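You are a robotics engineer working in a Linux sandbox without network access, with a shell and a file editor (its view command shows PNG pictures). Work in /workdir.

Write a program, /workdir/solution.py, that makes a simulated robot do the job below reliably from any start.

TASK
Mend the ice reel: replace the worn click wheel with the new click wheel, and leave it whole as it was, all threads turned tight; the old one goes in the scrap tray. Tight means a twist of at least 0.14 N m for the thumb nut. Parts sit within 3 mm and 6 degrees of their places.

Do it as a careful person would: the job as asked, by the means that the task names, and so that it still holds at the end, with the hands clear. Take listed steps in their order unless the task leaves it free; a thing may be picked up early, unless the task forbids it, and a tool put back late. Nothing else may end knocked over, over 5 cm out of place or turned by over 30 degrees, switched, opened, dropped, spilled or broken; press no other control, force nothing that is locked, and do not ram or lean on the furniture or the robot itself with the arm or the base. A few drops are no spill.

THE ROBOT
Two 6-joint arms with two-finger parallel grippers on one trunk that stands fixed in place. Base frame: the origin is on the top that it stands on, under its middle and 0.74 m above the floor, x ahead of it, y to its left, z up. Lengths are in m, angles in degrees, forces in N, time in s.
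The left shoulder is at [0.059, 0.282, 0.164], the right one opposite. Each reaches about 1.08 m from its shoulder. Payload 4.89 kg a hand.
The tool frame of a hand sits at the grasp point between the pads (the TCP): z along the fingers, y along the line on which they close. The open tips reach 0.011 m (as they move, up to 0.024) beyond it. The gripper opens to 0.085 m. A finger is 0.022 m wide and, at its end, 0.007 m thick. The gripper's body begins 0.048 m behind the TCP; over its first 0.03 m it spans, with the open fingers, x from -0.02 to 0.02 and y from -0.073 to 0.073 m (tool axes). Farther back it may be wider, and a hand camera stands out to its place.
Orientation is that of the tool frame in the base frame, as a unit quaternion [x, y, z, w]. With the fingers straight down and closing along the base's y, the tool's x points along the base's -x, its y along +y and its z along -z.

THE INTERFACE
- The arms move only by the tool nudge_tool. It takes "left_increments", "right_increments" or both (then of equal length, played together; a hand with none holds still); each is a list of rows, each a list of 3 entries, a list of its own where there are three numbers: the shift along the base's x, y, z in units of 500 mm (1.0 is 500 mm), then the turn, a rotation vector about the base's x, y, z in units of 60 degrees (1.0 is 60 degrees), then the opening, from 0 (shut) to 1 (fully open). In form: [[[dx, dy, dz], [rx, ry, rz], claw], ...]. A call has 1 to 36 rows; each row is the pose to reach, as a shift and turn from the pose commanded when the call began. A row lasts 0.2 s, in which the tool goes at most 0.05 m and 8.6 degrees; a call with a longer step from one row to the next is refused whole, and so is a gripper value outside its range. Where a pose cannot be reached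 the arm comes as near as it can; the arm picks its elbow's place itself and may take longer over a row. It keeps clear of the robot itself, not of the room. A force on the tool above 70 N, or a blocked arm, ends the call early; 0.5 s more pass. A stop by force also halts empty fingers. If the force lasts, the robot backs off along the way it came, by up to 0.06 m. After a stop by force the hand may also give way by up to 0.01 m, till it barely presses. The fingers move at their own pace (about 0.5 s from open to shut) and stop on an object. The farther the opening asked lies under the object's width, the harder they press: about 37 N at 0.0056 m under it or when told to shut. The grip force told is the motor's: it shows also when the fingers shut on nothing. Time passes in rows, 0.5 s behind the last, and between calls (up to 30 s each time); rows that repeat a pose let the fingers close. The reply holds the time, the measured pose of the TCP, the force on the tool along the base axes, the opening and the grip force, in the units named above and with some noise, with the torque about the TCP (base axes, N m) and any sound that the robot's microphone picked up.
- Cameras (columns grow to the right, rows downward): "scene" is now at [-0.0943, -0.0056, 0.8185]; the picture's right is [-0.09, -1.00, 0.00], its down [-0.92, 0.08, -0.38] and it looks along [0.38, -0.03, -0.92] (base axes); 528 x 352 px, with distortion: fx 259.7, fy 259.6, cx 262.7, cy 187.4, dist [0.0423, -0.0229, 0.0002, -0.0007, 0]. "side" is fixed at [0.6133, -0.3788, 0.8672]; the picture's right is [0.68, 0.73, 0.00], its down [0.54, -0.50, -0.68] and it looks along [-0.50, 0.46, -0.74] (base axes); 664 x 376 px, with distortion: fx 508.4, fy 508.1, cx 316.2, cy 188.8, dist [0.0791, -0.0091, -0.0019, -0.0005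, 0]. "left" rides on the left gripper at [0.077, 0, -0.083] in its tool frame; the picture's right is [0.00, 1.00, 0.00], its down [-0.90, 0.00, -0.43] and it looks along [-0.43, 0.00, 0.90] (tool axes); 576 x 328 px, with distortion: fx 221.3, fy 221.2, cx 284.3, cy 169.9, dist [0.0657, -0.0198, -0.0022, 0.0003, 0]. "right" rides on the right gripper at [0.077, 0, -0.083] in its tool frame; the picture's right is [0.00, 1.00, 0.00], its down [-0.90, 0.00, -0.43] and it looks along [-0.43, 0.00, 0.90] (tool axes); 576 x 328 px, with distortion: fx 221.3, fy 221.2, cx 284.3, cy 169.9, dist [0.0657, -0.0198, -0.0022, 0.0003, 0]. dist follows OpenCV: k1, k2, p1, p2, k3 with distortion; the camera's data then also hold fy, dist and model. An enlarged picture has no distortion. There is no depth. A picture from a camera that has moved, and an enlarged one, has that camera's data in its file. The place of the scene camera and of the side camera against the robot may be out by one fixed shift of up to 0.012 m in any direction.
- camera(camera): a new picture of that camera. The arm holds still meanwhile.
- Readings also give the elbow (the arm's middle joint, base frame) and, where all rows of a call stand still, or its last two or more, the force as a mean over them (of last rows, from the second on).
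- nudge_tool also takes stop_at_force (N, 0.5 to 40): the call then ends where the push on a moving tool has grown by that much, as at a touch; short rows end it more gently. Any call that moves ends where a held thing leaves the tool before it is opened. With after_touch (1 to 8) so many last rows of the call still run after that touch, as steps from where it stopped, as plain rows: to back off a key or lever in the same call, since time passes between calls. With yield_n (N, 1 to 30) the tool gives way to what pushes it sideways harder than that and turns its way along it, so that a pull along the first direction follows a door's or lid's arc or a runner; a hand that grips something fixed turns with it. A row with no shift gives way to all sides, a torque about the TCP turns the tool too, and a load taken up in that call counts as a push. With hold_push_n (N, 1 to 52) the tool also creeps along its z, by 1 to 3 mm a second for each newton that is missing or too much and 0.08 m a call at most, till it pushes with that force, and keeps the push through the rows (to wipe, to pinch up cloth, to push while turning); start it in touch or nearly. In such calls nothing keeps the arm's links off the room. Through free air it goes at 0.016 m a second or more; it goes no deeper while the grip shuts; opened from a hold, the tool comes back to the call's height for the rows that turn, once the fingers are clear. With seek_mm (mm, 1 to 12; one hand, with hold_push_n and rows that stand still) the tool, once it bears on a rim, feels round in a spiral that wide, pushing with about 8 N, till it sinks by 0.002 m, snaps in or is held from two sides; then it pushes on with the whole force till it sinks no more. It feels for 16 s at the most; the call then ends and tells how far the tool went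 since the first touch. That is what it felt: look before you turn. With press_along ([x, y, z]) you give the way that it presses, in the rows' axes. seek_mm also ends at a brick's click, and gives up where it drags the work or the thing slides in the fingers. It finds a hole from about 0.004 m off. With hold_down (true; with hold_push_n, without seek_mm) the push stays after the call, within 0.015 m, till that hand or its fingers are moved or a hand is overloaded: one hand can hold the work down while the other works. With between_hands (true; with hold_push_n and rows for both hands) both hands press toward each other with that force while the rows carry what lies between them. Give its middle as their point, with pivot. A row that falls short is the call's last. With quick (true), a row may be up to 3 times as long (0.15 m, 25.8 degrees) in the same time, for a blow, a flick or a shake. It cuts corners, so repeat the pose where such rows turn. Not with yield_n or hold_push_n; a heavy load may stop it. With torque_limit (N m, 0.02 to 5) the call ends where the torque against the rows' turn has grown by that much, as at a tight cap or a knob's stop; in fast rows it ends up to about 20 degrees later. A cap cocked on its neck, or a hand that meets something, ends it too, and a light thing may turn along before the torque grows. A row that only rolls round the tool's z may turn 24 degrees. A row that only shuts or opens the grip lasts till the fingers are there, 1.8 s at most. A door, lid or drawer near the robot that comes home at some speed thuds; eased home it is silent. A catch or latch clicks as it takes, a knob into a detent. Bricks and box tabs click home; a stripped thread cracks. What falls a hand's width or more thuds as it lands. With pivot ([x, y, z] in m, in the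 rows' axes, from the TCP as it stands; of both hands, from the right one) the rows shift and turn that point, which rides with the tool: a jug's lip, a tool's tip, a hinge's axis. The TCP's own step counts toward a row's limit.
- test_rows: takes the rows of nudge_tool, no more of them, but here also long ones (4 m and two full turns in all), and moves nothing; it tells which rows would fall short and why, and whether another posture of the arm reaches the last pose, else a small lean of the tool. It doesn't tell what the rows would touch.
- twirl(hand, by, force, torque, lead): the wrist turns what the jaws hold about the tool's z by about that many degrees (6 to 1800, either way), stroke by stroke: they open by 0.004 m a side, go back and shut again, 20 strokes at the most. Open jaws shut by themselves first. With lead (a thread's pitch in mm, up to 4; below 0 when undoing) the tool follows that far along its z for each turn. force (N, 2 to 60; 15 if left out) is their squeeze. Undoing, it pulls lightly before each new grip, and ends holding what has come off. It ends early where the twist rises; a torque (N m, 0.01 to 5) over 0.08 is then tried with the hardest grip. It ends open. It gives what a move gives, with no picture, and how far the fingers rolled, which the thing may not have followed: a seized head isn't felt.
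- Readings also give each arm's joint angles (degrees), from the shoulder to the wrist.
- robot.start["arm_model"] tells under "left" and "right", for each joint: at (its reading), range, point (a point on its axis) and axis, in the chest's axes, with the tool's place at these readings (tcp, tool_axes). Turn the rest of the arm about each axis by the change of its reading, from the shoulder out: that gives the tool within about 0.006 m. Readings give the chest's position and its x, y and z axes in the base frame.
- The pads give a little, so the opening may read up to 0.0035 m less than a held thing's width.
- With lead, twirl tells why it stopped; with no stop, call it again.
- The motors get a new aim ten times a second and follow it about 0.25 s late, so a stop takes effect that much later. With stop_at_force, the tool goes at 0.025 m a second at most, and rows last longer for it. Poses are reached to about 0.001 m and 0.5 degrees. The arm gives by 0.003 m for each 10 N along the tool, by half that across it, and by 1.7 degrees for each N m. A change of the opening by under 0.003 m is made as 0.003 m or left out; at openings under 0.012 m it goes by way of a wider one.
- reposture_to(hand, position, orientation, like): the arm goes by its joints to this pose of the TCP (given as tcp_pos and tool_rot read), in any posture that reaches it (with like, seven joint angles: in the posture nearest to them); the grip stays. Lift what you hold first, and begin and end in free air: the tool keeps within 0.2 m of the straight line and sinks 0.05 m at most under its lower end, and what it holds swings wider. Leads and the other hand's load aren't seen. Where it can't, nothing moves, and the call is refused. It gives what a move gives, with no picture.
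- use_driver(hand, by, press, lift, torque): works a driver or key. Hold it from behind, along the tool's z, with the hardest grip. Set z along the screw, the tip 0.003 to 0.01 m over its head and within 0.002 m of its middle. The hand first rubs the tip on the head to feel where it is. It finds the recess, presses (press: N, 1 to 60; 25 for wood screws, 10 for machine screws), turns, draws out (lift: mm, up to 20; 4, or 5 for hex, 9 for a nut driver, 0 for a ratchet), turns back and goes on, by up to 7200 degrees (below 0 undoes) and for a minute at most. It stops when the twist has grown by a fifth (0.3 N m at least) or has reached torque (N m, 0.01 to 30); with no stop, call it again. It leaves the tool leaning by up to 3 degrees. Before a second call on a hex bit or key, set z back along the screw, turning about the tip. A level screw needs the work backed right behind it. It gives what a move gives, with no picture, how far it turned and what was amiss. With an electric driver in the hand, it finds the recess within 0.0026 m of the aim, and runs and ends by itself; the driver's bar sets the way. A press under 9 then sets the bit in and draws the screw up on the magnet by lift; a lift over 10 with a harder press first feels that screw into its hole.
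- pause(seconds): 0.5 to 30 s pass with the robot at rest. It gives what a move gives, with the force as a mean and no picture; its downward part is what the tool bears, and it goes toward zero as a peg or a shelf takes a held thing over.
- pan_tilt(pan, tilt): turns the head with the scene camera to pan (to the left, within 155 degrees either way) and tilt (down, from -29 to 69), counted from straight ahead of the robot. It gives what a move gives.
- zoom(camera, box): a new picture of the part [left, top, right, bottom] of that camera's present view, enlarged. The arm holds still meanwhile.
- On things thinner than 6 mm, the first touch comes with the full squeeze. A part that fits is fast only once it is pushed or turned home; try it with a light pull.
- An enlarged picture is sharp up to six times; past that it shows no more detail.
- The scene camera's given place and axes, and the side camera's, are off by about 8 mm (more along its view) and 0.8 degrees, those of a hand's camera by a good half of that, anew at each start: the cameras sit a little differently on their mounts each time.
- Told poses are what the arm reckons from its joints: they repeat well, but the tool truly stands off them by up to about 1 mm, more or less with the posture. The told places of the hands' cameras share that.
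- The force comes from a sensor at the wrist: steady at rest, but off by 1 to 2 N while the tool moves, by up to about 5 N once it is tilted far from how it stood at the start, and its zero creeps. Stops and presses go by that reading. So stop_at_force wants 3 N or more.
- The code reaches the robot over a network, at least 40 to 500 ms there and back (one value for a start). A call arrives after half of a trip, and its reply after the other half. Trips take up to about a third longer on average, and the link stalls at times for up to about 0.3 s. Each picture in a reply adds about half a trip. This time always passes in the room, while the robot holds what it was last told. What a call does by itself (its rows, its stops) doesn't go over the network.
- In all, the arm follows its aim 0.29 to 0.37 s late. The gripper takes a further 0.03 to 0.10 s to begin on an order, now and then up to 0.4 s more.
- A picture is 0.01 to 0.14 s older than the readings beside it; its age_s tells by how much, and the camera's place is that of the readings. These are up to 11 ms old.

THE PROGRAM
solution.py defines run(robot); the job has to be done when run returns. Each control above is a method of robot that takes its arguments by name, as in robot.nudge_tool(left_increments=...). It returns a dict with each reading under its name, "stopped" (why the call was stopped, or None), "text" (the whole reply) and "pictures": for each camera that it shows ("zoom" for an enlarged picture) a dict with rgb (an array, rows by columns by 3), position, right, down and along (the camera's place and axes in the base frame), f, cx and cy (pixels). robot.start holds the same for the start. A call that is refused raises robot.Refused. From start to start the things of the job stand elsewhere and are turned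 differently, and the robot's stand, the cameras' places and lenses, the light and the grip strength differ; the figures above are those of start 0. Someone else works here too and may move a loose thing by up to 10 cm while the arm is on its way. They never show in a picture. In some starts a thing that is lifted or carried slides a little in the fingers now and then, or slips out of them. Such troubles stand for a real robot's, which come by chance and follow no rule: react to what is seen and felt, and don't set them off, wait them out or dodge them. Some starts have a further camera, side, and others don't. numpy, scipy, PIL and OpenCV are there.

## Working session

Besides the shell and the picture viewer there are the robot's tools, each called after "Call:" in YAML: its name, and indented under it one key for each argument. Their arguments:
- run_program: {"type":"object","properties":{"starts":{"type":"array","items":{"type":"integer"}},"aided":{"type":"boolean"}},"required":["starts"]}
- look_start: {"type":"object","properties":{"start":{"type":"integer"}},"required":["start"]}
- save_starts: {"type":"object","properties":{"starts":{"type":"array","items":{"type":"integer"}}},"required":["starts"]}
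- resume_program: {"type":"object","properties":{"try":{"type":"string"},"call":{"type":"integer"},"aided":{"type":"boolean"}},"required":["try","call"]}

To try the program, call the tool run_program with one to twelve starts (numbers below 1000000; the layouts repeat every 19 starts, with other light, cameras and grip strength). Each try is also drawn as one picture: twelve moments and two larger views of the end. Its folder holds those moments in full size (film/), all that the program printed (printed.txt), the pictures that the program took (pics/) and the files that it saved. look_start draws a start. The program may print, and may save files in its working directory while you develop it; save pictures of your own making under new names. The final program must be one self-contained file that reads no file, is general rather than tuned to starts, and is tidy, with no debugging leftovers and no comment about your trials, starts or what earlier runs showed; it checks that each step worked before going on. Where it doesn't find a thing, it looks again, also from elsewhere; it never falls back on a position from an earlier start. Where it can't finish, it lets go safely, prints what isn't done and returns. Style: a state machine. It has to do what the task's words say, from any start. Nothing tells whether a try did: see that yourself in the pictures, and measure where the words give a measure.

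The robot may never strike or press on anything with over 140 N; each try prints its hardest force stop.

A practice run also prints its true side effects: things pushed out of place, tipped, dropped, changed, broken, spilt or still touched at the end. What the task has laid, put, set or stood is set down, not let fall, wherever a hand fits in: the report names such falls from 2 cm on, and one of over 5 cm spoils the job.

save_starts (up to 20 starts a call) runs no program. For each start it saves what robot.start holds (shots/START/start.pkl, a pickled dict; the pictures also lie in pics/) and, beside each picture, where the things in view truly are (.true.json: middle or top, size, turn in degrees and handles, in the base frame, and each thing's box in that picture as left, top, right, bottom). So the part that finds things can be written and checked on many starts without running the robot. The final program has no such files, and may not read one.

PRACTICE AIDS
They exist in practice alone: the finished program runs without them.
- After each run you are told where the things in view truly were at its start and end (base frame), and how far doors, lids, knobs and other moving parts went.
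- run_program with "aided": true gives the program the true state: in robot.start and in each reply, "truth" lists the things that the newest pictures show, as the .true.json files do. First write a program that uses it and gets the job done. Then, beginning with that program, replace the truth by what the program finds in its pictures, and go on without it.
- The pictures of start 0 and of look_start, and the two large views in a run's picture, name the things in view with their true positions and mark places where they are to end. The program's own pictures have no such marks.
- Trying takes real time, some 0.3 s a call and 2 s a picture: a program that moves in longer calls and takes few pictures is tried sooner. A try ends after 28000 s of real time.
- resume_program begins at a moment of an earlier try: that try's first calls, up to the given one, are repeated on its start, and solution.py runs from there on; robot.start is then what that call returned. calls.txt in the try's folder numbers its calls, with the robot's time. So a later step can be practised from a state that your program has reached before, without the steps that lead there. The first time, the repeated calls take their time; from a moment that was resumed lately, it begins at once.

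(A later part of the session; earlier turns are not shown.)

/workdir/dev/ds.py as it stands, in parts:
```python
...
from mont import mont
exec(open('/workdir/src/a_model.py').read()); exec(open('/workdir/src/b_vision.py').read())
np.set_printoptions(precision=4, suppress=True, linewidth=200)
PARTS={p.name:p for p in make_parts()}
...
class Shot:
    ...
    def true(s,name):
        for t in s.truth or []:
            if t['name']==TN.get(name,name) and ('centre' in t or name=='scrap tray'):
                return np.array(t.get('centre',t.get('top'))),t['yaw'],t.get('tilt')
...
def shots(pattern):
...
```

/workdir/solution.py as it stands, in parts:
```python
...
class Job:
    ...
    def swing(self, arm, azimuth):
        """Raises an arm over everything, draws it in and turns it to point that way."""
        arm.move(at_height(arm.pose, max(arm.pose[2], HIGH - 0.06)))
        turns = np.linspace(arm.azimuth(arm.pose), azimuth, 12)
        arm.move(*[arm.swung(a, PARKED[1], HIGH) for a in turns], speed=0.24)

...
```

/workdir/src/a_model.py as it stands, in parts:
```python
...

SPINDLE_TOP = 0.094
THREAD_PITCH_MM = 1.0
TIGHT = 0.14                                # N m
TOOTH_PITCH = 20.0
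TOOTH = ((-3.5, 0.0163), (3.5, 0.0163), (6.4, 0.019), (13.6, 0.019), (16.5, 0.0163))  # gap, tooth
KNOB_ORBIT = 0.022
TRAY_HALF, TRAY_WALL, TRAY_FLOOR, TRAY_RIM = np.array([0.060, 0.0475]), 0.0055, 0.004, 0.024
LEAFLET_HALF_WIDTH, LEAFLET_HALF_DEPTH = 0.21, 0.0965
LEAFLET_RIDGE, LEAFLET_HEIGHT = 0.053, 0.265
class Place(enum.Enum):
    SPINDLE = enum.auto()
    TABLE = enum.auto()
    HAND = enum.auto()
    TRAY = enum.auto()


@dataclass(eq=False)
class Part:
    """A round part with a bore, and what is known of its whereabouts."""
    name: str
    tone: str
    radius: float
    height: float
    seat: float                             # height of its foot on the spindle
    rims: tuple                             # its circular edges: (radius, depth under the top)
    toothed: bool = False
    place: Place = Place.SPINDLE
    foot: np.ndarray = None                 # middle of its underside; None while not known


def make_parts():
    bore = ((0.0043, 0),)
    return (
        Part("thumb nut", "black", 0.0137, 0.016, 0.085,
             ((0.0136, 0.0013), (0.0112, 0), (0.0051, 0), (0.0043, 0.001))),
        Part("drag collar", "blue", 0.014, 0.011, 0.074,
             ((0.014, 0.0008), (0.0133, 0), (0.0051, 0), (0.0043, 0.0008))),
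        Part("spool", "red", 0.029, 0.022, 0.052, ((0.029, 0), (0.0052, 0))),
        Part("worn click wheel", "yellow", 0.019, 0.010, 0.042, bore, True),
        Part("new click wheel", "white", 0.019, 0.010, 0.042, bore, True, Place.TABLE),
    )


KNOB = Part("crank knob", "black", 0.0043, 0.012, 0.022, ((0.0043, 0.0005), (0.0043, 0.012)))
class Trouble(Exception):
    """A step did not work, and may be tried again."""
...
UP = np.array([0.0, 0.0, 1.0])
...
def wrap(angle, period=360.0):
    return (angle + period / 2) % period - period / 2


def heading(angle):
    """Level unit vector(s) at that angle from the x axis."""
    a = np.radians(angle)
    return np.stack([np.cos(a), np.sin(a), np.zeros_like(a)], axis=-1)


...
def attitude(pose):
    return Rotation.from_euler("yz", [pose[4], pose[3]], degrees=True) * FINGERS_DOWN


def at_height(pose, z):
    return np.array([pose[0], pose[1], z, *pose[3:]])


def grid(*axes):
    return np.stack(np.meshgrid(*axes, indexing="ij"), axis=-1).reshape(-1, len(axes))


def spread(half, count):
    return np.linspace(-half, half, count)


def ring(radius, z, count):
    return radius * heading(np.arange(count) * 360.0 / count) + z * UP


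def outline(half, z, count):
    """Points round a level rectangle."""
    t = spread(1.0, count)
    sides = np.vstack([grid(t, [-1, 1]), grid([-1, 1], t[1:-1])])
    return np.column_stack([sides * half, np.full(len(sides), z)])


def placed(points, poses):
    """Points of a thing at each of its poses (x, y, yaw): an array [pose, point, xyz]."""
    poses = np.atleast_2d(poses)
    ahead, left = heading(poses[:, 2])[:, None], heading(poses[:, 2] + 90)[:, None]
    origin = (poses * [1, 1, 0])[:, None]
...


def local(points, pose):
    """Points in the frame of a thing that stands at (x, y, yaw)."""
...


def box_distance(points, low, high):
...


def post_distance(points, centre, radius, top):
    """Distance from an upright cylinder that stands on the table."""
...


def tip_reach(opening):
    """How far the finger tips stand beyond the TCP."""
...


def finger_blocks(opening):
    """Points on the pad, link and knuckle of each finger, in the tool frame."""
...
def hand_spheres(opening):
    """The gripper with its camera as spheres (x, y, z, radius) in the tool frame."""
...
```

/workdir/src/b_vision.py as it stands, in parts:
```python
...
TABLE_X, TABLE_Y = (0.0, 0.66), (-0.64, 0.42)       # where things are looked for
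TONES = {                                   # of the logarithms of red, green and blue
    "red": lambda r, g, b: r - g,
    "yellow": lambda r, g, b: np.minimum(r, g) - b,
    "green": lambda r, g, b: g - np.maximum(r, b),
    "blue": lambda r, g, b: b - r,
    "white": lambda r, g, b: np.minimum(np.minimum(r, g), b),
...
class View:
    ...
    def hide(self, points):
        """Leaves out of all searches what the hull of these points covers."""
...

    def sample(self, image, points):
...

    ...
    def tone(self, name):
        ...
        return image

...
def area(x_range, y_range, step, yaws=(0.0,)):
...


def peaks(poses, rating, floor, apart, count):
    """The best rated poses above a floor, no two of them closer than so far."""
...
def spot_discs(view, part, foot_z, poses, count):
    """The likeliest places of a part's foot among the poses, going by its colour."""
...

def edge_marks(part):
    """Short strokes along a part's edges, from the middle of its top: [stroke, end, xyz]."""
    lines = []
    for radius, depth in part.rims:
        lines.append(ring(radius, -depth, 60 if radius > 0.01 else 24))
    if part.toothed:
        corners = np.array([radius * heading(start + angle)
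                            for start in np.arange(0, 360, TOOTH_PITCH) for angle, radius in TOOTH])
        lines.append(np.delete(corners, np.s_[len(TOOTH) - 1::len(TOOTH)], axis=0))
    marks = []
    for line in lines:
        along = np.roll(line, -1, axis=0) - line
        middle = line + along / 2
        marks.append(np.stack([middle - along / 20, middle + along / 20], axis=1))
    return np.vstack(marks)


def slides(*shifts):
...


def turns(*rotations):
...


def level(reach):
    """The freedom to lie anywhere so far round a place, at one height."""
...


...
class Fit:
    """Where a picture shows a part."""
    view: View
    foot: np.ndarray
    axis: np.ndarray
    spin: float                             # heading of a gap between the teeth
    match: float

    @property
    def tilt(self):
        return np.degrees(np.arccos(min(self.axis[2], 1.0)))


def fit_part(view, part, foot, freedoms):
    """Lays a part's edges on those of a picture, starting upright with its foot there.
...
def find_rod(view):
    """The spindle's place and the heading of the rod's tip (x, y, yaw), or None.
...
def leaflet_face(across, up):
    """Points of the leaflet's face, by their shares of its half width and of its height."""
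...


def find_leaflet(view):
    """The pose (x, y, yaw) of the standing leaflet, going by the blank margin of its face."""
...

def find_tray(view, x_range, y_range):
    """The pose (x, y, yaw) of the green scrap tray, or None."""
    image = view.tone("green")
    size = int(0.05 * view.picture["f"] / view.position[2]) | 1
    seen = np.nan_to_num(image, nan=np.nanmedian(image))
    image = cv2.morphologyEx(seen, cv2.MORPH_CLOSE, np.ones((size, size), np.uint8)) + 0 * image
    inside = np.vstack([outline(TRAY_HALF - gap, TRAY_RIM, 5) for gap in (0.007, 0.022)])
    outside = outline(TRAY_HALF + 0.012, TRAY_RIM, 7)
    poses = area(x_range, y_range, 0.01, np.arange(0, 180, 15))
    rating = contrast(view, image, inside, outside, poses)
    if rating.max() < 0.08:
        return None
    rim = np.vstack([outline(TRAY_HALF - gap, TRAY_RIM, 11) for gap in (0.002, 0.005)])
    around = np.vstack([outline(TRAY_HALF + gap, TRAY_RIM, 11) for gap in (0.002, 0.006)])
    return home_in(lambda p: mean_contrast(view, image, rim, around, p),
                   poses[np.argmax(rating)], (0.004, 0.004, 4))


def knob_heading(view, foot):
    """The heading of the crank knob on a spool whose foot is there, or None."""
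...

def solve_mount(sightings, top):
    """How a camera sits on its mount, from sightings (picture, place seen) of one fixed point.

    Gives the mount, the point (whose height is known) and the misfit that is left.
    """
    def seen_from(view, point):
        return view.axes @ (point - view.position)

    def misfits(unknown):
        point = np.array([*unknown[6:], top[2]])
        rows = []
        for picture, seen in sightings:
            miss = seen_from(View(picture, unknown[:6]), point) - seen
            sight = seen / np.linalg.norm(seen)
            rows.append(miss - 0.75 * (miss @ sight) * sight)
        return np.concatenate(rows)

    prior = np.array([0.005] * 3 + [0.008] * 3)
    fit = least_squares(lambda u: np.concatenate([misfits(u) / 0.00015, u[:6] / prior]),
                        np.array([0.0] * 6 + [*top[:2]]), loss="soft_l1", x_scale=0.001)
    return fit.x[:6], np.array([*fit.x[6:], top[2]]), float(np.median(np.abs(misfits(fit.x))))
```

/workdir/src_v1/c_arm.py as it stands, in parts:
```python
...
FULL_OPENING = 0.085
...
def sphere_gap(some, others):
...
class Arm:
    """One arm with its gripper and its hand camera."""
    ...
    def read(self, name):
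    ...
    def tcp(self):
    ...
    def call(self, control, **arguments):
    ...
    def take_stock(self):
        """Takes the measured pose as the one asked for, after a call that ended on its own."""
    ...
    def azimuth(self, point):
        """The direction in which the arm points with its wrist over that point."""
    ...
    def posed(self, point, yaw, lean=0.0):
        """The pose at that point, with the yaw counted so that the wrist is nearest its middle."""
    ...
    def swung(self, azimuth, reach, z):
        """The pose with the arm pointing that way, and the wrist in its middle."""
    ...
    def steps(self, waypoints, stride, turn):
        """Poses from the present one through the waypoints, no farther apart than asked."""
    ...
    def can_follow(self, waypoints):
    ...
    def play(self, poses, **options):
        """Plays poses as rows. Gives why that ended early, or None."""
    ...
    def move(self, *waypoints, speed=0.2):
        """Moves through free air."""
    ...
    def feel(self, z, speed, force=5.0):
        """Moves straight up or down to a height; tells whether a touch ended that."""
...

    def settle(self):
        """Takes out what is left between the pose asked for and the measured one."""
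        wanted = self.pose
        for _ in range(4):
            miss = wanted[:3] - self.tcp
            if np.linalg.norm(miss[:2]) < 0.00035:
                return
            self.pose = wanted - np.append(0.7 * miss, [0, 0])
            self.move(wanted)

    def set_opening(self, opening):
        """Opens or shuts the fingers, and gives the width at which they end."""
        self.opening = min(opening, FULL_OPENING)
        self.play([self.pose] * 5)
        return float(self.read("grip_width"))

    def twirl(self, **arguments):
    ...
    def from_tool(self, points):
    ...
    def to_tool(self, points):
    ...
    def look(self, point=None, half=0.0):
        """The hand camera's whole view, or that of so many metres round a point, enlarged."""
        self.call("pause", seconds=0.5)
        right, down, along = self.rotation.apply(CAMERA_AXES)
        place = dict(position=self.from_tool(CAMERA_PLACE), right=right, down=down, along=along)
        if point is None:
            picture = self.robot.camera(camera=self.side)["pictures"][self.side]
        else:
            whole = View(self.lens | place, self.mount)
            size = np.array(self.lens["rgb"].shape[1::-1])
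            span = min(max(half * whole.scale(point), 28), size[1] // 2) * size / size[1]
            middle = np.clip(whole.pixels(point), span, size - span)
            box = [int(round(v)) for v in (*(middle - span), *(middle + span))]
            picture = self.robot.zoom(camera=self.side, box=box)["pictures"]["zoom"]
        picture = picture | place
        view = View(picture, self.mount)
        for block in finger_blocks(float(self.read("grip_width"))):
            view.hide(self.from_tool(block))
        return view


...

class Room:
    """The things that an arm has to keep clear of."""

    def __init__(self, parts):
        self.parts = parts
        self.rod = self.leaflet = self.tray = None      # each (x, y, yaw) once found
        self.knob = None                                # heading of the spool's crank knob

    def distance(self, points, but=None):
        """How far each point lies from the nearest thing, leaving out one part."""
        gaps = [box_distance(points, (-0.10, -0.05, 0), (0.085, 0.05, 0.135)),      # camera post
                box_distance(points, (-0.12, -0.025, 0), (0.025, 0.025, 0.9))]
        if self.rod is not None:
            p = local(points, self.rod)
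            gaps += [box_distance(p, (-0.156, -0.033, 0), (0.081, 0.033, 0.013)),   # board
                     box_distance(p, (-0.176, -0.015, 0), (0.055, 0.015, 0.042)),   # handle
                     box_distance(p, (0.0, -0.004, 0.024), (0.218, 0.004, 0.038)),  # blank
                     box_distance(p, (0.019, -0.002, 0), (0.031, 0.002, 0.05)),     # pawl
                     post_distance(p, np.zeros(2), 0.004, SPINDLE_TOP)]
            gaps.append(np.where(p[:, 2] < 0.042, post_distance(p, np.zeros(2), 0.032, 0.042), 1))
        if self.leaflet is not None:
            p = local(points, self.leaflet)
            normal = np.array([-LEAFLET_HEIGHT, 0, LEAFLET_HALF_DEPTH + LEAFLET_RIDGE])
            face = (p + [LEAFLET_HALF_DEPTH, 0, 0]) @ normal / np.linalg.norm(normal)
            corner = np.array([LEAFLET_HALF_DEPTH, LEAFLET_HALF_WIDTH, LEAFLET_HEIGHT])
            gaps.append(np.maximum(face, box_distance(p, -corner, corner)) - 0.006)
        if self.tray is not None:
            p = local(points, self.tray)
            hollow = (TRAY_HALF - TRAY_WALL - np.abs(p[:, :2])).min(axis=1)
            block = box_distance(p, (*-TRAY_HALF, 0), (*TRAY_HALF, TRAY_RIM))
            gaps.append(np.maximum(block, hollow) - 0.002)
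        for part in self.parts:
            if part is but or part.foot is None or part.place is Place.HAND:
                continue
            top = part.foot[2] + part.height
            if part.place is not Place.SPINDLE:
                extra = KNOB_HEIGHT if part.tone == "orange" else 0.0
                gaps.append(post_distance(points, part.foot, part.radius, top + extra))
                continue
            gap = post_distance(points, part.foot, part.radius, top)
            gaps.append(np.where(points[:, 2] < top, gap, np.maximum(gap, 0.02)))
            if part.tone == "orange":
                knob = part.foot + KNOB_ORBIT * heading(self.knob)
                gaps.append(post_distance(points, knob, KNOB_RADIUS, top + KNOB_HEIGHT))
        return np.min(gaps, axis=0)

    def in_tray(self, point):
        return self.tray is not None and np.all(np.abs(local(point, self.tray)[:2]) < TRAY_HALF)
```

```bash
cd /workdir && python3 - <<'E'
p='src/a_model.py'; s=open(p).read()
s=s.replace('''    TRAY = enum.auto()
''','''    TRAY = enum.auto()
    UNKNOWN = enum.auto()
''')
s=s.replace("bore, True, Place.TABLE)","bore, True, Place.UNKNOWN)")
s=s.replace("# middle of its underside; None while not known","# middle of its underside, as last known")
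s=s.replace("SPINDLE_TOP = 0.094\n","SPINDLE_TOP = 0.094\nTHREAD_START = 0.0923                       # height of the nut's foot where it takes the thread\n")
s=s.replace("TOOTH_PITCH = 20.0\n","TOOTH_PITCH = 20.0\n")
s=s.replace('''def outline(half''','''def drum(foot, radius, height):
    """Points round the lower and the upper edge of an upright cylinder."""
    return foot + np.vstack([ring(radius, z, 20) for z in (0.0, height)])


def outline(half''')
open(p,'w').write(s)

p='src/c_arm.py'; s=open(p).read()
s=s.replace('''        self.call("pause", seconds=0.5)
''','')
s=s.replace('''    @property
    def rotation(self):''','''    @property
    def width(self):
        return float(self.read("grip_width"))

    @property
    def rotation(self):''')
s=s.replace('''        self.play([self.pose] * 5)
        return float(self.read("grip_width"))
''','''        self.play([self.pose] * 5)
        return self.width
''')
s=s.replace('float(self.read("grip_width"))\n        return reply','self.width\n        return reply')
s=s.replace('finger_blocks(float(self.read("grip_width")))','finger_blocks(self.width)')
s=s.replace('''    def settle(self):''','''    def rise(self, z, speed=0.1):
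        self.move(at_height(self.pose, max(self.pose[2], z)), speed=speed)

    def wriggle(self, force, reach_mm):
        """Pushes down, and feels round for the way in."""
        self.play([self.pose] * 2, hold_push_n=force, seek_mm=reach_mm)
        self.take_stock()

    def settle(self):''')
a=s.index('class Room:')
s=s[:a]+'''class Room:
    """The things that an arm has to keep clear of. All count as solid down to the table."""

    def __init__(self, parts):
        self.parts = parts
        self.rod = self.leaflet = self.tray = None      # each (x, y, yaw) once found
        self.knob = None                                # heading of the spool's crank knob
        self.bumps = []                                 # places where something unseen was met

    def distance(self, points, but=None):
        """How far each point lies from the nearest thing, leaving out one part."""
        def step(centre, radius, top):
            """Like a post, but the fingers are meant to pass close over its top."""
            gap = post_distance(points, centre, radius, top)
            return np.where(points[:, 2] < top, gap, np.maximum(gap, 0.02))

        gaps = [box_distance(points, (-0.10, -0.05, 0), (0.085, 0.05, 0.135)),      # camera post
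                box_distance(points, (-0.12, -0.025, 0), (0.025, 0.025, 0.9))]
        gaps += [post_distance(points, bump, 0.03, 0.035) for bump in self.bumps]
        if self.rod is not None:
            p = local(points, self.rod)
            gaps += [box_distance(p, (-0.156, -0.033, 0), (0.081, 0.033, 0.013)),   # board
                     box_distance(p, (-0.176, -0.015, 0), (-0.035, 0.015, 0.042)),  # handle
                     box_distance(p, (0.0, -0.015, 0), (0.055, 0.015, 0.036)),      # reel seat
                     box_distance(p, (0.0, -0.004, 0), (0.218, 0.004, 0.038)),      # blank
                     box_distance(p, (0.019, -0.002, 0), (0.031, 0.002, 0.05)),     # pawl
                     post_distance(points, self.rod, 0.004, SPINDLE_TOP),
                     step(self.rod, 0.032, 0.042)]                                  # reel back
        if self.leaflet is not None:
            p = local(points, self.leaflet)
            normal = np.array([-LEAFLET_HEIGHT, 0, LEAFLET_HALF_DEPTH + LEAFLET_RIDGE])
            face = (p + [LEAFLET_HALF_DEPTH, 0, 0]) @ normal / np.linalg.norm(normal)
            corner = np.array([LEAFLET_HALF_DEPTH, LEAFLET_HALF_WIDTH, LEAFLET_HEIGHT])
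            gaps.append(np.maximum(face, box_distance(p, -corner, corner)) - 0.006)
        if self.tray is not None:
            p = local(points, self.tray)
            hollow = (TRAY_HALF - TRAY_WALL - np.abs(p[:, :2])).min(axis=1)
            block = box_distance(p, (*-TRAY_HALF, 0), (*TRAY_HALF, TRAY_RIM))
            gaps.append(np.maximum(block, hollow) - 0.002)
        for part in self.parts:
            if part is but or part.place in (Place.HAND, Place.UNKNOWN):
                continue
            top = part.foot[2] + part.height
            if part.place is Place.SPINDLE:
                gaps.append(step(part.foot, part.radius, top))
            else:
                gaps.append(post_distance(points, part.foot, part.radius, top))
            if part.name == "spool":
                knob = part.foot + KNOB_ORBIT * heading(self.knob)
                gaps.append(post_distance(points, knob, KNOB.radius, top + KNOB.height))
        return np.min(gaps, axis=0)

    def in_tray(self, point):
        return self.tray is not None and np.all(np.abs(local(point, self.tray)[:2]) < TRAY_HALF)
'''
open(p,'w').write(s)
E
cat > src/d_job.py <<'E'


# ------------------------------------------------------------------------------------------------
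# Planning
# ------------------------------------------------------------------------------------------------

HIGH = 0.40                 # height of the TCP over everything on the table
TRAVEL = 0.15               # ... and over all but the leaflet
HOVER = 0.06                # from where a part is sighted, over its grip
PARKED_AZIMUTH = 160.0      # outward, of the arm that does not work
PARKED_REACH = 0.45
TIP_GAP = 0.0015            # between the finger tips and what a part stands on
NUT_TIP_GAP = 0.0035        # ... so that they pass over the crank knob while the nut turns


def opening_for(part):
    return min(2 * part.radius + 0.016, FULL_OPENING)


def usual_hold(part):
    """A part's foot in the tool frame, when it was taken as planned."""
    return (tip_reach(2 * part.radius) + (NUT_TIP_GAP if part.name == "thumb nut" else TIP_GAP)) * UP


def holding_at(arm, held, foot, yaw, lean=0.0):
    """The pose that puts the foot of a part, held so, at that place."""
    return arm.posed(foot - attitude([0, 0, 0, yaw, lean]).apply(held), yaw, lean)


class Planner:
    """Finds poses and ways that keep clear of the room. A ranking is (merit, pose), best first."""

    def __init__(self, arms, room):
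        self.arms, self.room = arms, room

    def clearance(self, arm, pose, opening, part=None, held=None):
        """The least gap that the arm leaves at a pose; below 0 it can't be there.

        The part is the one to be taken, or with held the one that is carried.
        """
        links = arm.links(pose)
        if links is None:
            return -1.0
        near, forearm, wrist = links
        hand = hand_spheres(opening)
        if held is not None:
            load = drum(held, part.radius, -part.height)
            hand = np.vstack([hand, np.column_stack([load, np.zeros(len(load))])])
        hand[:, :3] = pose[:3] + attitude(pose).apply(hand[:, :3])
        moving = np.vstack([hand, wrist, forearm])
        margin = np.where(moving[:, 3] > 0, moving[:, 3] + 0.006, 0)
        other = next(a for a in self.arms if a is not arm)
        parked = other.swung(-other.handed * PARKED_AZIMUTH, PARKED_REACH, HIGH)
        return min((self.room.distance(moving[:, :3], part) - margin).min(),
                   sphere_gap(np.vstack([hand, wrist]), near) - 0.008,
                   sphere_gap(moving, other.links(parked)[0]) - 0.008)

    def rank(self, arm, poses, opening, part, held=None):
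        """The ranking of those poses that can be reached from above."""
        ranking = []
        for pose in poses:
            gap = self.clearance(arm, pose, opening, part, held)
            if gap > 0 and self.clearance(arm, at_height(pose, max(TRAVEL, pose[2] + HOVER)),
                                          opening, part) > 0:
                twist = abs(pose[3] - arm.azimuth(pose))
                ranking.append((min(gap, 0.018) - 0.0009 * abs(pose[4]) - 1e-5 * twist, pose))
        return sorted(ranking, key=lambda entry: -entry[0])

    def grips(self, arm, part, foot, leans=(0,)):
        """The ranking of poses in which the fingers stand round a part whose foot is there."""
        poses = []
        for yaw, lean in grid(np.arange(0, 360, 15), leans):
            along = attitude([0, 0, 0, yaw, lean]).apply(UP)
            reach = tip_reach(2 * part.radius)
            gap = usual_hold(part)[2] - reach + 0.011 * abs(np.sin(np.radians(lean)))
            poses.append(arm.posed(foot + gap * UP + 0.004 * (UP + along) - reach * along, yaw, lean))
        return self.rank(arm, poses, opening_for(part), part)

    def tray_poses(self, arm, part, held):
        """The ranking of poses that put a part down on the tray's floor."""
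        tray = self.room.tray
        spots = placed(grid(spread(0.03, 9), spread(0.018, 5), [TRAY_FLOOR]), tray)[0]
        poses = []
        for spot in peaks(spots, self.room.distance(spots, part), part.radius, 0.012, 4):
            for turn, lean in grid(np.arange(0, 360, 22.5), [0, 10, 18, 26, -10, -18, -26]):
                foot = spot + part.radius * abs(np.sin(np.radians(lean))) * UP
                poses.append(holding_at(arm, held, foot, tray[2] + turn, lean))
        return self.rank(arm, poses, 2 * part.radius + 0.01, part, held)

    def free_poses(self, arm, part, held, lean):
        """The ranking of poses that put a part down on a free spot of the table near the reel."""
        spots = area((0.15, 0.5), (-0.3, 0.3), 0.015)
        free = np.min([self.room.distance(spots + z * UP, part) for z in (0.005, 0.03)], axis=0)
        for other in self.arms:
            free = np.minimum(free, np.linalg.norm((spots - other.shoulder)[:, :2], axis=1) - 0.28)
        merit = (np.minimum(free - part.radius, 0.055)
                 - 0.08 * np.linalg.norm((spots - self.room.rod)[:, :2], axis=1))
        merit[[self.room.in_tray(spot) for spot in spots]] = -1.0
        ranking = []
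        for k in np.argsort(-merit)[:24:3]:
            poses = [holding_at(arm, held, spots[k], yaw, lean) for yaw in range(0, 360, 30)]
            ranking += [(m + 0.5 * merit[k], pose)
                        for m, pose in self.rank(arm, poses, opening_for(part), part, held)[:3]]
        return sorted(ranking, key=lambda entry: -entry[0])

    def route(self, arm, pose, then=()):
        """Waypoints up, across and down to a pose, from which the arm can go on; or None."""
        for z, detour in itertools.product((TRAVEL, 0.22, 0.33, HIGH), (False, True)):
            across = [at_height(end, max(end[2], z)) for end in (arm.pose, pose)]
            if detour:
                across.insert(1, arm.posed(np.array([0.3, 0.0, z]), (arm.pose[3] + pose[3]) / 2))
            path = [a + (b - a) * t for a, b in zip(across, across[1:])
                    for t in np.linspace(0, 1, 16)]
            if (all(self.clearance(arm, p, arm.width) > 0 for p in path[1:])
                    and arm.can_follow([*across, pose, *then])):
                return [*across, pose]
        return None
E
cat > src/e_job.py <<'E'


# ------------------------------------------------------------------------------------------------
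# The job
# ------------------------------------------------------------------------------------------------

LOOKOUTS = ((0.30, -0.12, 0), (0.28, -0.12, 180), (0.34, -0.33, 0), (0.28, 0.14, 180),
            (0.30, 0.14, 0), (0.33, -0.33, 180), (0.24, -0.15, 90), (0.26, 0.05, -90))
LEANS = (0, 10, -10, 18, -18, 26, -26)
GOOD_MATCH = 0.25
MOST_TILT = 3.0             # of a part that goes on the spindle
SEAT_SLACK = 0.002
AIM_TWIST = 0.21            # N m
TWIST_DOUBT = 0.03          # N m
TRIES = 20                  # for each step


class State(enum.Enum):
    NEXT_STEP = enum.auto()
    SURVEY = enum.auto()
    CALIBRATE = enum.auto()
    LOCATE = enum.auto()
    UNSCREW = enum.auto()
    GRASP = enum.auto()
    LIFT = enum.auto()
    SET_ASIDE = enum.auto()
    SCRAP = enum.auto()
    FIT = enum.auto()
    START_THREAD = enum.auto()
    TIGHTEN = enum.auto()
    INSPECT = enum.auto()
    RECOVER = enum.auto()
    GIVE_UP = enum.auto()
    DONE = enum.auto()


class Job:
    """The state machine. Each state is the method of its name, which gives the next state."""

    def __init__(self, robot):
        self.robot = robot
        readings = dict(robot.start)
        self.arms = [Arm(robot, readings, side) for side in ("right", "left")]
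        self.arm = None                     # the one at work
        self.parts = self.nut, self.collar, self.spool, self.worn, self.new = make_parts()
        self.room = Room(self.parts)
        self.planner = Planner(self.arms, self.room)
        self.steps = [(self.nut, Place.TABLE), (self.collar, Place.TABLE),
                      (self.spool, Place.TABLE), (self.worn, Place.TRAY),
                      (self.new, Place.SPINDLE), (self.spool, Place.SPINDLE),
                      (self.collar, Place.SPINDLE), (self.nut, Place.SPINDLE)]
        self.part, self.goal = self.steps[0]
        self.held = None                    # the held part's foot, in the tool frame
        self.knob_home = None               # heading of the crank knob as it was found
        self.twist = 0.0                    # what the nut was last tightened with
        self.tries = 0

    def run(self):
        state = State.NEXT_STEP
        while state is not State.DONE:
            try:
                state = getattr(self, state.name.lower())()
            except (Trouble, self.robot.Refused) as trouble:
                print(f"{state.name.lower()}: {trouble}")
                self.tries += 1
                if state is State.GIVE_UP:
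                    return
                state = State.RECOVER if self.tries < TRIES + 4 else State.GIVE_UP

    # Getting about

    def travel(self, pose):
        waypoints = self.planner.route(self.arm, pose)
        if waypoints is None:
            raise Trouble("there is no clear way")
        self.arm.move(*waypoints)

    def approach(self, ranking, above):
        """Goes so far above the best ranked pose that the arm really reaches, and gives it."""
        for _, pose in ranking[:30]:
            waypoints = self.planner.route(self.arm, at_height(pose, pose[2] + above), [pose])
            if waypoints is not None:
                self.arm.move(*waypoints)
                return pose
        raise Trouble("the place is out of reach")

    def employ(self, arm):
        """Makes this the arm at work, and swings the other one out of the way."""
        if arm is not self.arm:
            self.arm = None
            for other in self.arms:
                if other is not arm:
                    other.swing(-PARKED_AZIMUTH, PARKED_REACH, HIGH)
            arm.swing(30.0, PARKED_REACH, HIGH)
            self.arm = arm

    def on_axis(self, z):
        return np.array([*self.arm.axis[:2], z])

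    def grips(self, arm):
        """The ranking of grips on the part at hand, where it is now."""
        part = self.part
        if part.place is Place.SPINDLE:
            return self.planner.grips(arm, part, np.array([*arm.axis[:2], part.foot[2]]))
        return self.planner.grips(arm, part, part.foot, LEANS)

    def seat_yaws(self):
        """The yaws at which the hand has room with the part at hand on its seat."""
        ranking = self.planner.grips(self.arm, self.part, self.on_axis(self.part.seat))
        return np.array([pose[3] for _, pose in ranking])

    def best_arm(self):
        """The arm best placed for this step. The one at work is favoured until it keeps failing."""
        def merit(arm):
            rankings = [self.grips(arm)]
            if self.goal is Place.TRAY:
                rankings.append(self.planner.tray_poses(arm, self.part, usual_hold(self.part)))
            favour = (arm is self.arm) * (0.012 if self.tries < 8 else -0.03)
            return favour + min(r[0][0] if r else -0.1 for r in rankings) if rankings[0] else -1.0
        return max(self.arms, key=merit)

    # Finding

    def look_round(self):
        """The whole view, without the held part and the pictures on the leaflet."""
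        view = self.arm.look()
        if self.room.leaflet is not None:
            view.hide(placed(leaflet_face([-1.03, 1.03], [-0.02, 1.02]), self.room.leaflet)[0])
        if self.held is not None:
            load = drum(self.held, self.part.radius + 0.002, -self.part.height)
            view.hide(self.arm.from_tool(load))
        return view

    def lookouts(self, near=None):
        """Goes to one high place after the other, beginning over the place given."""
        places = [(x, y, z, yaw) for z in (HIGH, 0.24) for x, y, yaw in LOOKOUTS]
        if near is not None:
            places[:0] = [(*near[:2], 0.26, self.arm.azimuth(near) + turn) for turn in (0, 120, -120)]
        for *point, yaw in places:
            waypoints = self.planner.route(self.arm, self.arm.posed(np.array(point), yaw))
            if waypoints is not None:
                self.arm.move(*waypoints)
                yield

    def close_up(self, part, foot, within):
        return self.arm.look(foot + part.height * UP, part.radius + within + 0.006)

    def sight(self, part, near, within):
        """Looks closely for a loose part so far round a place, and notes where it lies."""
        near = at_height(near, TRAY_FLOOR if self.room.in_tray(near) else 0.0)
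        view = self.close_up(part, near, within)
        poses = area(near[0] + spread(within, 2), near[1] + spread(within, 2), 0.0015)
        fit = max((fit_part(view, part, foot, level(0.006))
                   for foot in [near, *spot_discs(view, part, near[2], poses, 2)]),
                  key=lambda fit: fit.match)
        if fit.match < GOOD_MATCH or any(
                other is not part and other.place in (Place.TABLE, Place.TRAY)
                and np.linalg.norm(other.foot - fit.foot) < other.radius for other in self.parts):
            return False
        part.foot, part.place = fit.foot, Place.TRAY if self.room.in_tray(fit.foot) else Place.TABLE
        if part is self.spool:
            self.note_knob(fit)
        return True

    def note_knob(self, fit):
        knob = knob_heading(fit.view, fit.foot)
        if knob is not None:
            self.room.knob = knob

    def scan(self, part, view):
        """Looks for a loose part in a whole view."""
        feet = spot_discs(view, part, 0.0, area(TABLE_X, TABLE_Y, 0.003), 5)
        return any(self.sight(part, foot, 0.006) for foot in feet)

    def on_spindle(self, part):
        """Looks, from straight above, whether a part is on the spindle, and notes how high."""
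        low, high = part.seat - 0.002, SPINDLE_TOP + 0.002
        middle = self.on_axis((low + high) / 2)
        view = self.close_up(part, middle, (high - low) / 3 + 0.004)
        fit = fit_part(view, part, middle, slides((high - low) / 2 * UP) + level(0.0004))
        if fit.match < 0.8 * GOOD_MATCH or not has_tone(view, part, fit.foot):
            return False
        seated = abs(fit.foot[2] - part.seat) < SEAT_SLACK
        part.foot, part.place = self.on_axis(part.seat if seated else fit.foot[2]), Place.SPINDLE
        if part is self.spool:
            self.note_knob(fit)
        return True

    def holding(self):
        return self.held is not None and self.arm.width > 2 * self.part.radius - 0.006

    def check_hold(self):
        """Measures how the part sits in the fingers, which is as it was unless it shows otherwise."""
        arm, part = self.arm, self.part
        if not self.holding():
            raise Trouble(f"the {part.name} is not in the fingers")
        foot = arm.from_tool(self.held)
        view = self.close_up(part, foot, 0.008)
        x, y, z = arm.rotation.as_matrix().T
        same = fit_part(view, part, foot, slides(0.001 * x, 0.0005 * y))
        slid = fit_part(view, part, foot, slides(0.009 * x, 0.0005 * y, 0.009 * z) + turns(18 * y))
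        fit = slid if slid.match > same.match + 0.06 or slid.tilt > MOST_TILT + 1 else same
        if fit.match < 0.8 * GOOD_MATCH:
            raise Trouble(f"the {part.name} sits askew in the fingers")
        self.held = arm.to_tool(fit.foot)
        return fit

    # Handling

    def let_go(self):
        """Opens the fingers round the held part, and rises to where it can be seen."""
        arm, part = self.arm, self.part
        part.foot, part.place, self.held = arm.from_tool(self.held), Place.UNKNOWN, None
        arm.set_opening(2 * part.radius + 0.01)
        arm.rise(arm.pose[2] + HOVER)

    def put_down(self, pose):
        """Lowers the held part until it stands, lets go, and looks whether it lies there."""
        arm, part = self.arm, self.part
        touched = arm.feel(pose[2] + 0.004, 0.025) or arm.feel(pose[2] - 0.01, 0.005)
        if not touched or not self.holding():
            raise Trouble(f"the {part.name} was not felt to stand")
        if arm.tcp[2] > pose[2] + 0.009:
            self.room.bumps.append(arm.tcp)
            raise Trouble(f"something is in the way of the {part.name}")
        self.let_go()
        if not self.sight(part, part.foot, 0.02):
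            raise Trouble(f"the {part.name} is not where it was put")
        self.room.bumps.clear()

    def over_spindle(self, yaw):
        """Brings the held part just over the spindle, and measures how it is held."""
        self.travel(holding_at(self.arm, self.held, self.on_axis(SPINDLE_TOP + 0.018), yaw))
        return self.check_hold()

    def enter(self, yaw):
        """Sets the held part's bore on the end of the spindle; tells whether that worked.

        A part that misses stands on the end. Its height is known then, and a look shows the miss.
        """
        arm, part = self.arm, self.part
        for _ in range(3):
            pose = holding_at(arm, self.held, self.on_axis(SPINDLE_TOP), yaw)
            arm.move(at_height(pose, pose[2] + 0.005), speed=0.05)
            arm.settle()
            arm.feel(pose[2] - 0.008, 0.005, force=6.0)
            if arm.tcp[2] < pose[2] - 0.005 and part is not self.nut:
                return True
            view = self.close_up(part, self.on_axis(SPINDLE_TOP), 0.008)
            if part is self.nut:
                start = self.on_axis(THREAD_START)
                fit = fit_part(view, part, start, level(0.005))
                if np.linalg.norm(fit.foot - start) < 0.001:
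                    self.held = arm.to_tool(fit.foot)
                    return True
            fit = fit_part(view, part, self.on_axis(SPINDLE_TOP), level(0.005))
            if fit.match < 0.8 * GOOD_MATCH or not self.holding():
                raise Trouble(f"the {part.name} does not show over the spindle")
            self.held = arm.to_tool(fit.foot)
        return False

    def round_nut(self, turn=0.0):
        """The pose in which the fingers stand round the nut on the spindle."""
        foot = self.on_axis(self.nut.foot[2])
        return holding_at(self.arm, usual_hold(self.nut), foot, self.arm.azimuth(foot) + turn)

    def reach_for_nut(self):
        """Looks how high the nut is on the spindle, and lowers the open fingers round it."""
        arm, nut = self.arm, self.nut
        arm.set_opening(opening_for(nut))
        self.travel(at_height(self.round_nut(), TRAVEL + 0.01))
        if not self.on_spindle(nut):
            nut.place = Place.UNKNOWN
            raise Trouble("the thumb nut does not show on the spindle")
        if arm.feel(self.round_nut()[2], 0.025):
            raise Trouble("the fingers met something on their way to the thumb nut")

    def twirl_nut(self, by, **limits):
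        """Turns the nut by strokes, and keeps track of its height."""
        nut, way = self.nut, np.sign(by)
        self.arm.move(self.round_nut())
        reply = self.arm.twirl(by=by, lead=float(way * THREAD_PITCH_MM), force=25, **limits)
        descent = way * abs(reply["fingers rolled"]) / 360 * THREAD_PITCH_MM / 1000
        nut.foot[2] = np.clip(nut.foot[2] - descent, nut.seat, THREAD_START)
        return reply["stopped"]

    def is_done(self, part, goal):
        if part.place is not goal:
            return False
        if goal is Place.SPINDLE and part is self.nut:
            return self.twist >= TIGHT + TWIST_DOUBT
        return goal is not Place.SPINDLE or part.foot[2] == part.seat

    # States

    def next_step(self):
        """Ticks off what is done, and chooses how to go on."""
        while self.steps and self.is_done(*self.steps[0]):
            self.steps.pop(0)
            self.tries = 0
        self.tries += 1
        if self.tries > TRIES:
            return State.GIVE_UP
        if self.arm is None:
            self.employ(self.arms[0])
        if self.room.rod is not None and any(arm.axis is None for arm in self.arms):
            return State.CALIBRATE
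        if self.room.rod is None or self.room.tray is None or self.new.foot is None:
            return State.SURVEY
        if not self.steps:
            return State.INSPECT
        self.part, self.goal = self.steps[0]
        if self.part.place is Place.UNKNOWN:
            return State.LOCATE
        if self.part is self.nut and self.part.place is Place.SPINDLE:
            return State.TIGHTEN if self.goal is Place.SPINDLE else State.UNSCREW
        return State.GRASP

    def survey(self):
        """Finds the leaflet and the rod; with a calibrated camera, the tray and new wheel too."""
        room, calibrated = self.room, self.arm.axis is not None
        leaflet = rod = None
        for _ in self.lookouts():
            if leaflet is None:
                leaflet = find_leaflet(self.arm.look())
                room.leaflet = room.leaflet if leaflet is None else leaflet
            view = self.look_round()
            rod = find_rod(view) if rod is None else rod
            if calibrated and room.tray is None:
                room.tray = find_tray(view)
            if calibrated and self.new.foot is None:
                self.scan(self.new, view)
            if rod is None or room.leaflet is None:
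                continue
            if not calibrated:
                room.rod, room.knob = rod, rod[2]
                for part in (self.nut, self.collar, self.spool, self.worn):
                    part.foot = at_height(rod, part.seat)
                return State.NEXT_STEP
            if room.tray is not None and self.new.foot is not None:
                room.rod[2] = rod[2]
                return State.NEXT_STEP
        self.tries += TRIES // 3
        raise Trouble("not all of the reel, its leaflet, the new wheel and the tray were found")

    def calibrate(self):
        """Sights the spool from all sides: that gives how a camera sits, and the spindle."""
        self.employ(next(arm for arm in self.arms if arm.axis is None))
        arm, spool = self.arm, self.spool
        sightings = []
        for turn, aside, z in ((-135, 0.06, 0.21), (-135, 0, 0.135), (-45, 0, 0.135), (45, 0, 0.135),
                               (135, 0, 0.135), (135, -0.06, 0.21), (45, 0, 0.25)):
            yaw = arm.azimuth(spool.foot) + turn
            pose = arm.posed(at_height(spool.foot + aside * heading(yaw + 90), z), yaw)
            if self.planner.clearance(arm, pose, FULL_OPENING) <= 0:
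                continue
            if sightings:
                arm.move(pose)
            else:
                self.travel(pose)
            view = self.close_up(spool, spool.foot, 0.022)
            right, down, along = view.axes
            fit = fit_part(view, spool, spool.foot, slides(0.024 * right, 0.024 * down, 0.03 * along))
            if fit.match > GOOD_MATCH:
                sightings.append((view.picture, view.axes @ (fit.foot - view.position)))
        if len(sightings) < 5:
            raise Trouble("the spool was not seen from enough sides")
        mount, axis, misfit = solve_mount(sightings, spool.foot)
        if misfit > 0.0004:
            raise Trouble("the sightings of the spool do not agree")
        arm.mount, arm.axis = mount, axis
        self.room.rod[:2] = axis[:2]
        for part in (self.nut, self.collar, spool, self.worn):
            part.foot[:2] = axis[:2]
        return State.NEXT_STEP

    def locate(self):
        """Looks for a part whose place is not known: on the spindle, then all over the table."""
        arm, part = self.arm, self.part
        arm.set_opening(FULL_OPENING)
        self.travel(arm.posed(self.on_axis(TRAVEL + 0.01), arm.azimuth(arm.axis) + 40 * self.tries))
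        if self.on_spindle(part):
            return State.NEXT_STEP
        for _ in self.lookouts(part.foot):
            if self.scan(part, self.look_round()):
                return State.NEXT_STEP
        self.tries += TRIES // 3
        raise Trouble(f"the {part.name} was not found")

    def unscrew(self):
        """Twirls the thumb nut off its thread."""
        self.reach_for_nut()
        for _ in range(8):
            self.twirl_nut(-600)
            if self.arm.opening == 0:
                self.held, self.nut.place, self.twist = usual_hold(self.nut), Place.HAND, 0.0
                return State.LIFT
        raise Trouble("the thumb nut does not come off")

    def grasp(self):
        """Sights the part from just above, and takes it by its rim."""
        self.employ(self.best_arm())
        arm, part = self.arm, self.part
        ranking = self.grips(arm)
        if part is self.spool and self.goal is Place.SPINDLE:
            yaws = self.seat_yaws() - (self.knob_home - self.room.knob)
            ranking.sort(key=lambda entry: not any(abs(wrap(yaws - entry[1][3])) < 8))
        arm.set_opening(opening_for(part))
        pose = self.approach(ranking, HOVER)

        place = part.place
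        before = self.on_axis(part.foot[2]) if place is Place.SPINDLE else part.foot
        if not (self.on_spindle(part) if place is Place.SPINDLE else self.sight(part, before, 0.025)):
            part.place = Place.UNKNOWN
            return State.NEXT_STEP
        if np.linalg.norm(part.foot - before) > 0.006:
            return State.NEXT_STEP
        if part is self.spool and self.knob_home is None:
            self.knob_home = self.room.knob
        pose[:3] += part.foot - before

        arm.move(at_height(pose, pose[2] + part.height + KNOB.height), speed=0.1)
        part.place = Place.UNKNOWN
        if arm.feel(pose[2], 0.02) and arm.tcp[2] > pose[2] + 0.002:
            raise Trouble(f"the fingers met something on their way to the {part.name}")
        held = arm.to_tool(part.foot) * [1, 0, 1]
        if abs(arm.set_opening(0.0) - 2 * part.radius) > 0.004:
            raise Trouble(f"the fingers did not shut on the {part.name}")
        self.held, part.place = held, Place.HAND
        return State.LIFT

    def lift(self):
        """Draws the held part off the spindle or lifts it from the table."""
        arm, part = self.arm, self.part
        if np.linalg.norm((part.foot - arm.axis)[:2]) < 0.005:
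            if arm.feel(SPINDLE_TOP + 0.004 + self.held[2], 0.02, force=30.0):
                raise Trouble(f"the {part.name} does not come off the spindle")
        else:
            arm.rise(arm.pose[2] + 0.03, speed=0.05)
        if not self.holding():
            raise Trouble(f"the {part.name} did not come along")
        if self.goal is Place.TRAY:
            return State.SCRAP
        if self.goal is Place.TABLE or abs(arm.pose[4]) > 5:
            return State.SET_ASIDE
        return State.START_THREAD if part is self.nut else State.FIT

    def set_aside(self):
        """Stands the held part on a free spot of the table."""
        lean = min(LEANS, key=lambda lean: abs(lean - self.arm.pose[4]))
        ranking = self.planner.free_poses(self.arm, self.part, self.held, lean)
        self.put_down(self.approach(ranking, 0.04))
        return State.NEXT_STEP

    def scrap(self):
        """Lays the worn wheel in the tray, after a look at where the tray stands now."""
        room = self.room
        for _ in range(4):
            pose = self.approach(self.planner.tray_poses(self.arm, self.part, self.held), 0.13)
            tray = find_tray(self.look_round())
            if tray is None:
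                room.tray = None
                raise Trouble("the tray is not where it was")
            change, room.tray = tray - room.tray, tray
            if np.linalg.norm(change[:2]) < 0.005 and abs(wrap(change[2], 180)) < 6:
                self.arm.move(at_height(pose, pose[2] + 0.045))
                self.put_down(pose)
                return State.NEXT_STEP
        raise Trouble("the tray was not seen twice in one place")

    def fit(self):
        """Slides the held part down the spindle to its seat, turned as it was."""
        arm, part, room = self.arm, self.part, self.room
        yaws = self.seat_yaws()
        if not len(yaws):
            raise Trouble("the hand has no room at the spindle")
        if part is self.spool:
            misses = wrap(yaws - (arm.pose[3] + self.knob_home - room.knob))
        else:
            misses = wrap(yaws - room.rod[2], 180)
        yaw = yaws[np.argmin(np.abs(misses) + 0.01 * np.arange(len(yaws)))]
        fit = self.over_spindle(yaw)
        if fit.tilt > MOST_TILT:
            return State.SET_ASIDE
        if part is self.spool:
            self.note_knob(fit)
            yaw += np.clip(wrap(self.knob_home - room.knob), -12, 12)
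        elif part.toothed:
            yaw += wrap(room.rod[2] + GAP_AT_PAWL - fit.spin, TOOTH_PITCH)

        if not self.enter(yaw):
            arm.wriggle(8, 4)
        seat = part.seat + self.held[2]
        for _ in range(3):
            if arm.pose[2] > seat + 0.003:
                arm.feel(seat + 0.003, 0.015, force=8.0)
            arm.feel(seat - 0.005, 0.005, force=6.0)
            if arm.tcp[2] < seat + 0.004:
                break
            arm.wriggle(10, 2)
        else:
            raise Trouble(f"the {part.name} sticks on the spindle")
        self.let_go()
        arm.rise(TRAVEL)
        if not self.on_spindle(part):
            raise Trouble(f"the {part.name} does not show on the spindle")
        return State.NEXT_STEP

    def start_thread(self):
        """Sets the nut on the spindle, gives it half a turn, and tries it with a light pull."""
        arm, nut = self.arm, self.nut
        yaw = arm.azimuth(arm.axis) + 90
        if self.over_spindle(yaw).tilt > MOST_TILT:
            return State.SET_ASIDE
        if not self.enter(yaw):
            arm.wriggle(6, 2)
        foot = arm.from_tool(self.held)
        arm.play([holding_at(arm, self.held, foot, yaw - turn) for turn in np.linspace(7.5, 180, 24)],
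                 hold_push_n=5, torque_limit=0.12)
        arm.take_stock()
        if not arm.feel(arm.pose[2] + 0.005, 0.004):
            raise Trouble("the thumb nut has not taken its thread")
        self.let_go()
        nut.foot, nut.place = self.on_axis(THREAD_START), Place.SPINDLE
        return State.TIGHTEN

    def tighten(self):
        """Runs the nut down, then turns it on in small steps while measuring the twist."""
        arm, nut = self.arm, self.nut
        self.reach_for_nut()
        if not any(self.twirl_nut(720, torque=0.18) for _ in range(5)):
            return State.UNSCREW
        arm.move(self.round_nut(40))
        arm.settle()
        arm.play([arm.pose] * 6)
        slack = arm.read("torque")[2]
        arm.set_opening(0.0)
        twist = most = 0.0
        for _ in range(30):
            arm.play([arm.pose - [0, 0, 0, 0.7 if twist > 0.1 else 1.5, 0]] * 5)
            twist = arm.read("torque")[2] - slack
            most = max(most, twist)
            if most >= AIM_TWIST:
                break
        arm.set_opening(opening_for(nut))
        arm.rise(TRAVEL + 0.01)
        if not self.on_spindle(nut):
            raise Trouble("the thumb nut does not show on the spindle")
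        if nut.foot[2] != nut.seat and most >= TIGHT:
            print("The thumb nut binds before its seat, and comes off again.")
            return State.UNSCREW
        self.twist = most
        return State.NEXT_STEP

    def inspect(self):
        """Looks whether the worn wheel still lies in the tray, and takes the hand away."""
        room, worn = self.room, self.worn
        self.arm.set_opening(FULL_OPENING)
        for _ in self.lookouts(room.tray):
            view = self.look_round()
            tray = find_tray(view)
            if tray is not None:
                room.tray = tray
                if self.sight(worn, worn.foot, 0.02) or self.scan(worn, view):
                    break
        else:
            worn.place = Place.UNKNOWN
        if worn.place is not Place.TRAY:
            self.steps.append((worn, Place.TRAY))
            return State.NEXT_STEP
        self.arm.swing(10.0, PARKED_REACH, HIGH)
        print(f"The reel is mended, and its thumb nut is tight with {self.twist:.2f} N m.")
        return State.DONE

    def recover(self):
        """After trouble: gets clear, and sets aside what the hand still holds."""
        arm = self.arm
        if arm is None:
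            return State.NEXT_STEP
        arm.take_stock()
        if self.holding():
            if arm.pose[2] > TRAVEL or not arm.feel(TRAVEL, 0.02, force=25.0):
                return State.SET_ASIDE
        if self.held is not None:
            self.let_go()
        elif arm.opening < opening_for(self.part):
            arm.set_opening(opening_for(self.part))
        arm.rise(TRAVEL, speed=0.05)
        return State.NEXT_STEP

    def give_up(self):
        """Tells what is not done, sets down what the hand holds, and takes the hand away."""
        wording = {Place.TABLE: "taken off the reel", Place.TRAY: "put in the scrap tray",
                   Place.SPINDLE: "fitted to the reel"}
        for part, goal in self.steps:
            print(f"Not done: the {part.name} is not {wording[goal]}.")
        if self.twist < TIGHT + TWIST_DOUBT and self.nut.foot is not None and len(self.steps) < 8:
            print("Not done: the thumb nut is not tight.")
        if self.arm is not None:
            self.arm.take_stock()
            if self.holding():
                self.arm.feel(0.015, 0.025)
                self.let_go()
            self.arm.rise(0.25)
        return State.DONE


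def run(robot):
    Job(robot).run()
E
python3 - <<'E'
p='/workdir/src/c_arm.py'; s=open(p).read()
s=s.replace('''    def wriggle(self''','''    def swing(self, inward, reach, z):
        """Rises, and swings round at that reach until it points so far toward the other arm."""
        self.take_stock()
        self.rise(z - 0.06, speed=0.2)
        azimuths = np.linspace(self.azimuth(self.pose), self.handed * inward, 12)
        self.move(*[self.swung(azimuth, reach, z) for azimuth in azimuths], speed=0.24)

    def wriggle(self''')
open(p,'w').write(s)
p='/workdir/src/a_model.py'; s=open(p).read()
s=s.replace("KNOB_ORBIT = 0.022\n","GAP_AT_PAWL = -3.0                          # from the rod's heading to a gap between the teeth\nKNOB_ORBIT = 0.022\n")
open(p,'w').write(s)
p='/workdir/src/b_vision.py'; s=open(p).read()
s=s.replace('def find_tray(view, x_range, y_range):','def find_tray(view):').replace('area(x_range, y_range, 0.01, np.arange(0, 180, 15))','area(TABLE_X, TABLE_Y, 0.01, np.arange(0, 180, 15))')
s=s.replace('''def edge_marks(part):''','''def has_tone(view, part, foot):
    """Whether the top of a part whose foot is there shows its colour."""
    face = ring(0.7 * part.radius, part.height, 24) + foot
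    tones = {name: np.nanmedian(view.sample(view.tone(name), face[None])) for name in TONES}
    hue = max(("red", "yellow", "blue"), key=tones.get)
    if part.tone in ("white", "black"):
        return tones[hue] < 0.45 and (tones["white"] > 4.65) == (part.tone == "white")
    return tones[part.tone] > 0.35


def edge_marks(part):''')
s=s.replace('def solve_mount(sightings, top):','def solve_mount(sightings, guess):').replace('top[2]])\n        rows','guess[2]])\n        rows').replace('[*top[:2]]), loss','[*guess[:2]]), loss').replace('np.array([*fit.x[6:], top[2]])','np.array([*fit.x[6:], guess[2]])')
open(p,'w').write(s)
E
cat > build.sh <<'E'
#!/bin/sh
cd /workdir
cat src/a_model.py src/b_vision.py src/c_arm.py src/d_job.py src/e_job.py > solution.py
[ "$1" = dev ] && cat dev/hook.py >> solution.py
[ -n "$2" ] && cat "$2" >> solution.py
python3 -m py_compile solution.py && wc -l solution.py
E
cat > dev/t5.py <<'E'
exec(open('/workdir/dev/ds.py').read())
S=shots(sys.argv[1])
rows={}
for s in S:
    if not s.zoom or not s.mount.any(): continue
    c=[c for c in s.calls if c['fn'] in('fit_rims','fit_part') and c['a'][0] in PARTS]
    if not c: continue
    part=PARTS[c[0]['a'][0]]; t=s.true(part.name)
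    if t is None: continue
    foot=t[0]-(part.height/2+(0.006 if part.name=='spool' else 0))*UP
    if np.linalg.norm((foot-c[0]['a'][1])[:2])>0.01: continue
    v=s.view(); face = ring(0.7 * part.radius, part.height, 24) + foot
    rows.setdefault(part.name,[]).append([np.nanmedian(v.sample(v.tone(n), face[None])) for n in TONES])
print(list(TONES))
for k,v in rows.items(): print(k,len(v),'min',np.round(np.min(v,0),2),'max',np.round(np.max(v,0),2))
E
python3 dev/t5.py '011_*'
```

```text
['red', 'yellow', 'green', 'blue', 'white', 'black']
thumb nut 32 min [-0.   -0.12 -0.12 -0.1   3.19 -4.29] max [ 0.26  0.07 -0.02  0.16  4.23 -3.48]
drag collar 49 min [-0.06 -0.17 -0.27  0.43  3.58 -5.49] max [ 0.11  0.02 -0.02  1.23  4.56 -4.23]
spool 44 min [ 0.67  0.44 -0.11 -0.11  2.99 -5.59] max [ 1.    1.23 -0.01  0.14  4.27 -4.87]
worn click wheel 44 min [ 0.18  0.42 -0.14 -0.19  3.78 -5.6 ] max [ 0.3   0.61  0.01  0.13  4.93 -4.59]
new click wheel 29 min [-0.02 -0.06 -0.07 -0.09  4.61 -5.6 ] max [ 0.1   0.07 -0.    0.16  5.59 -4.77]
```

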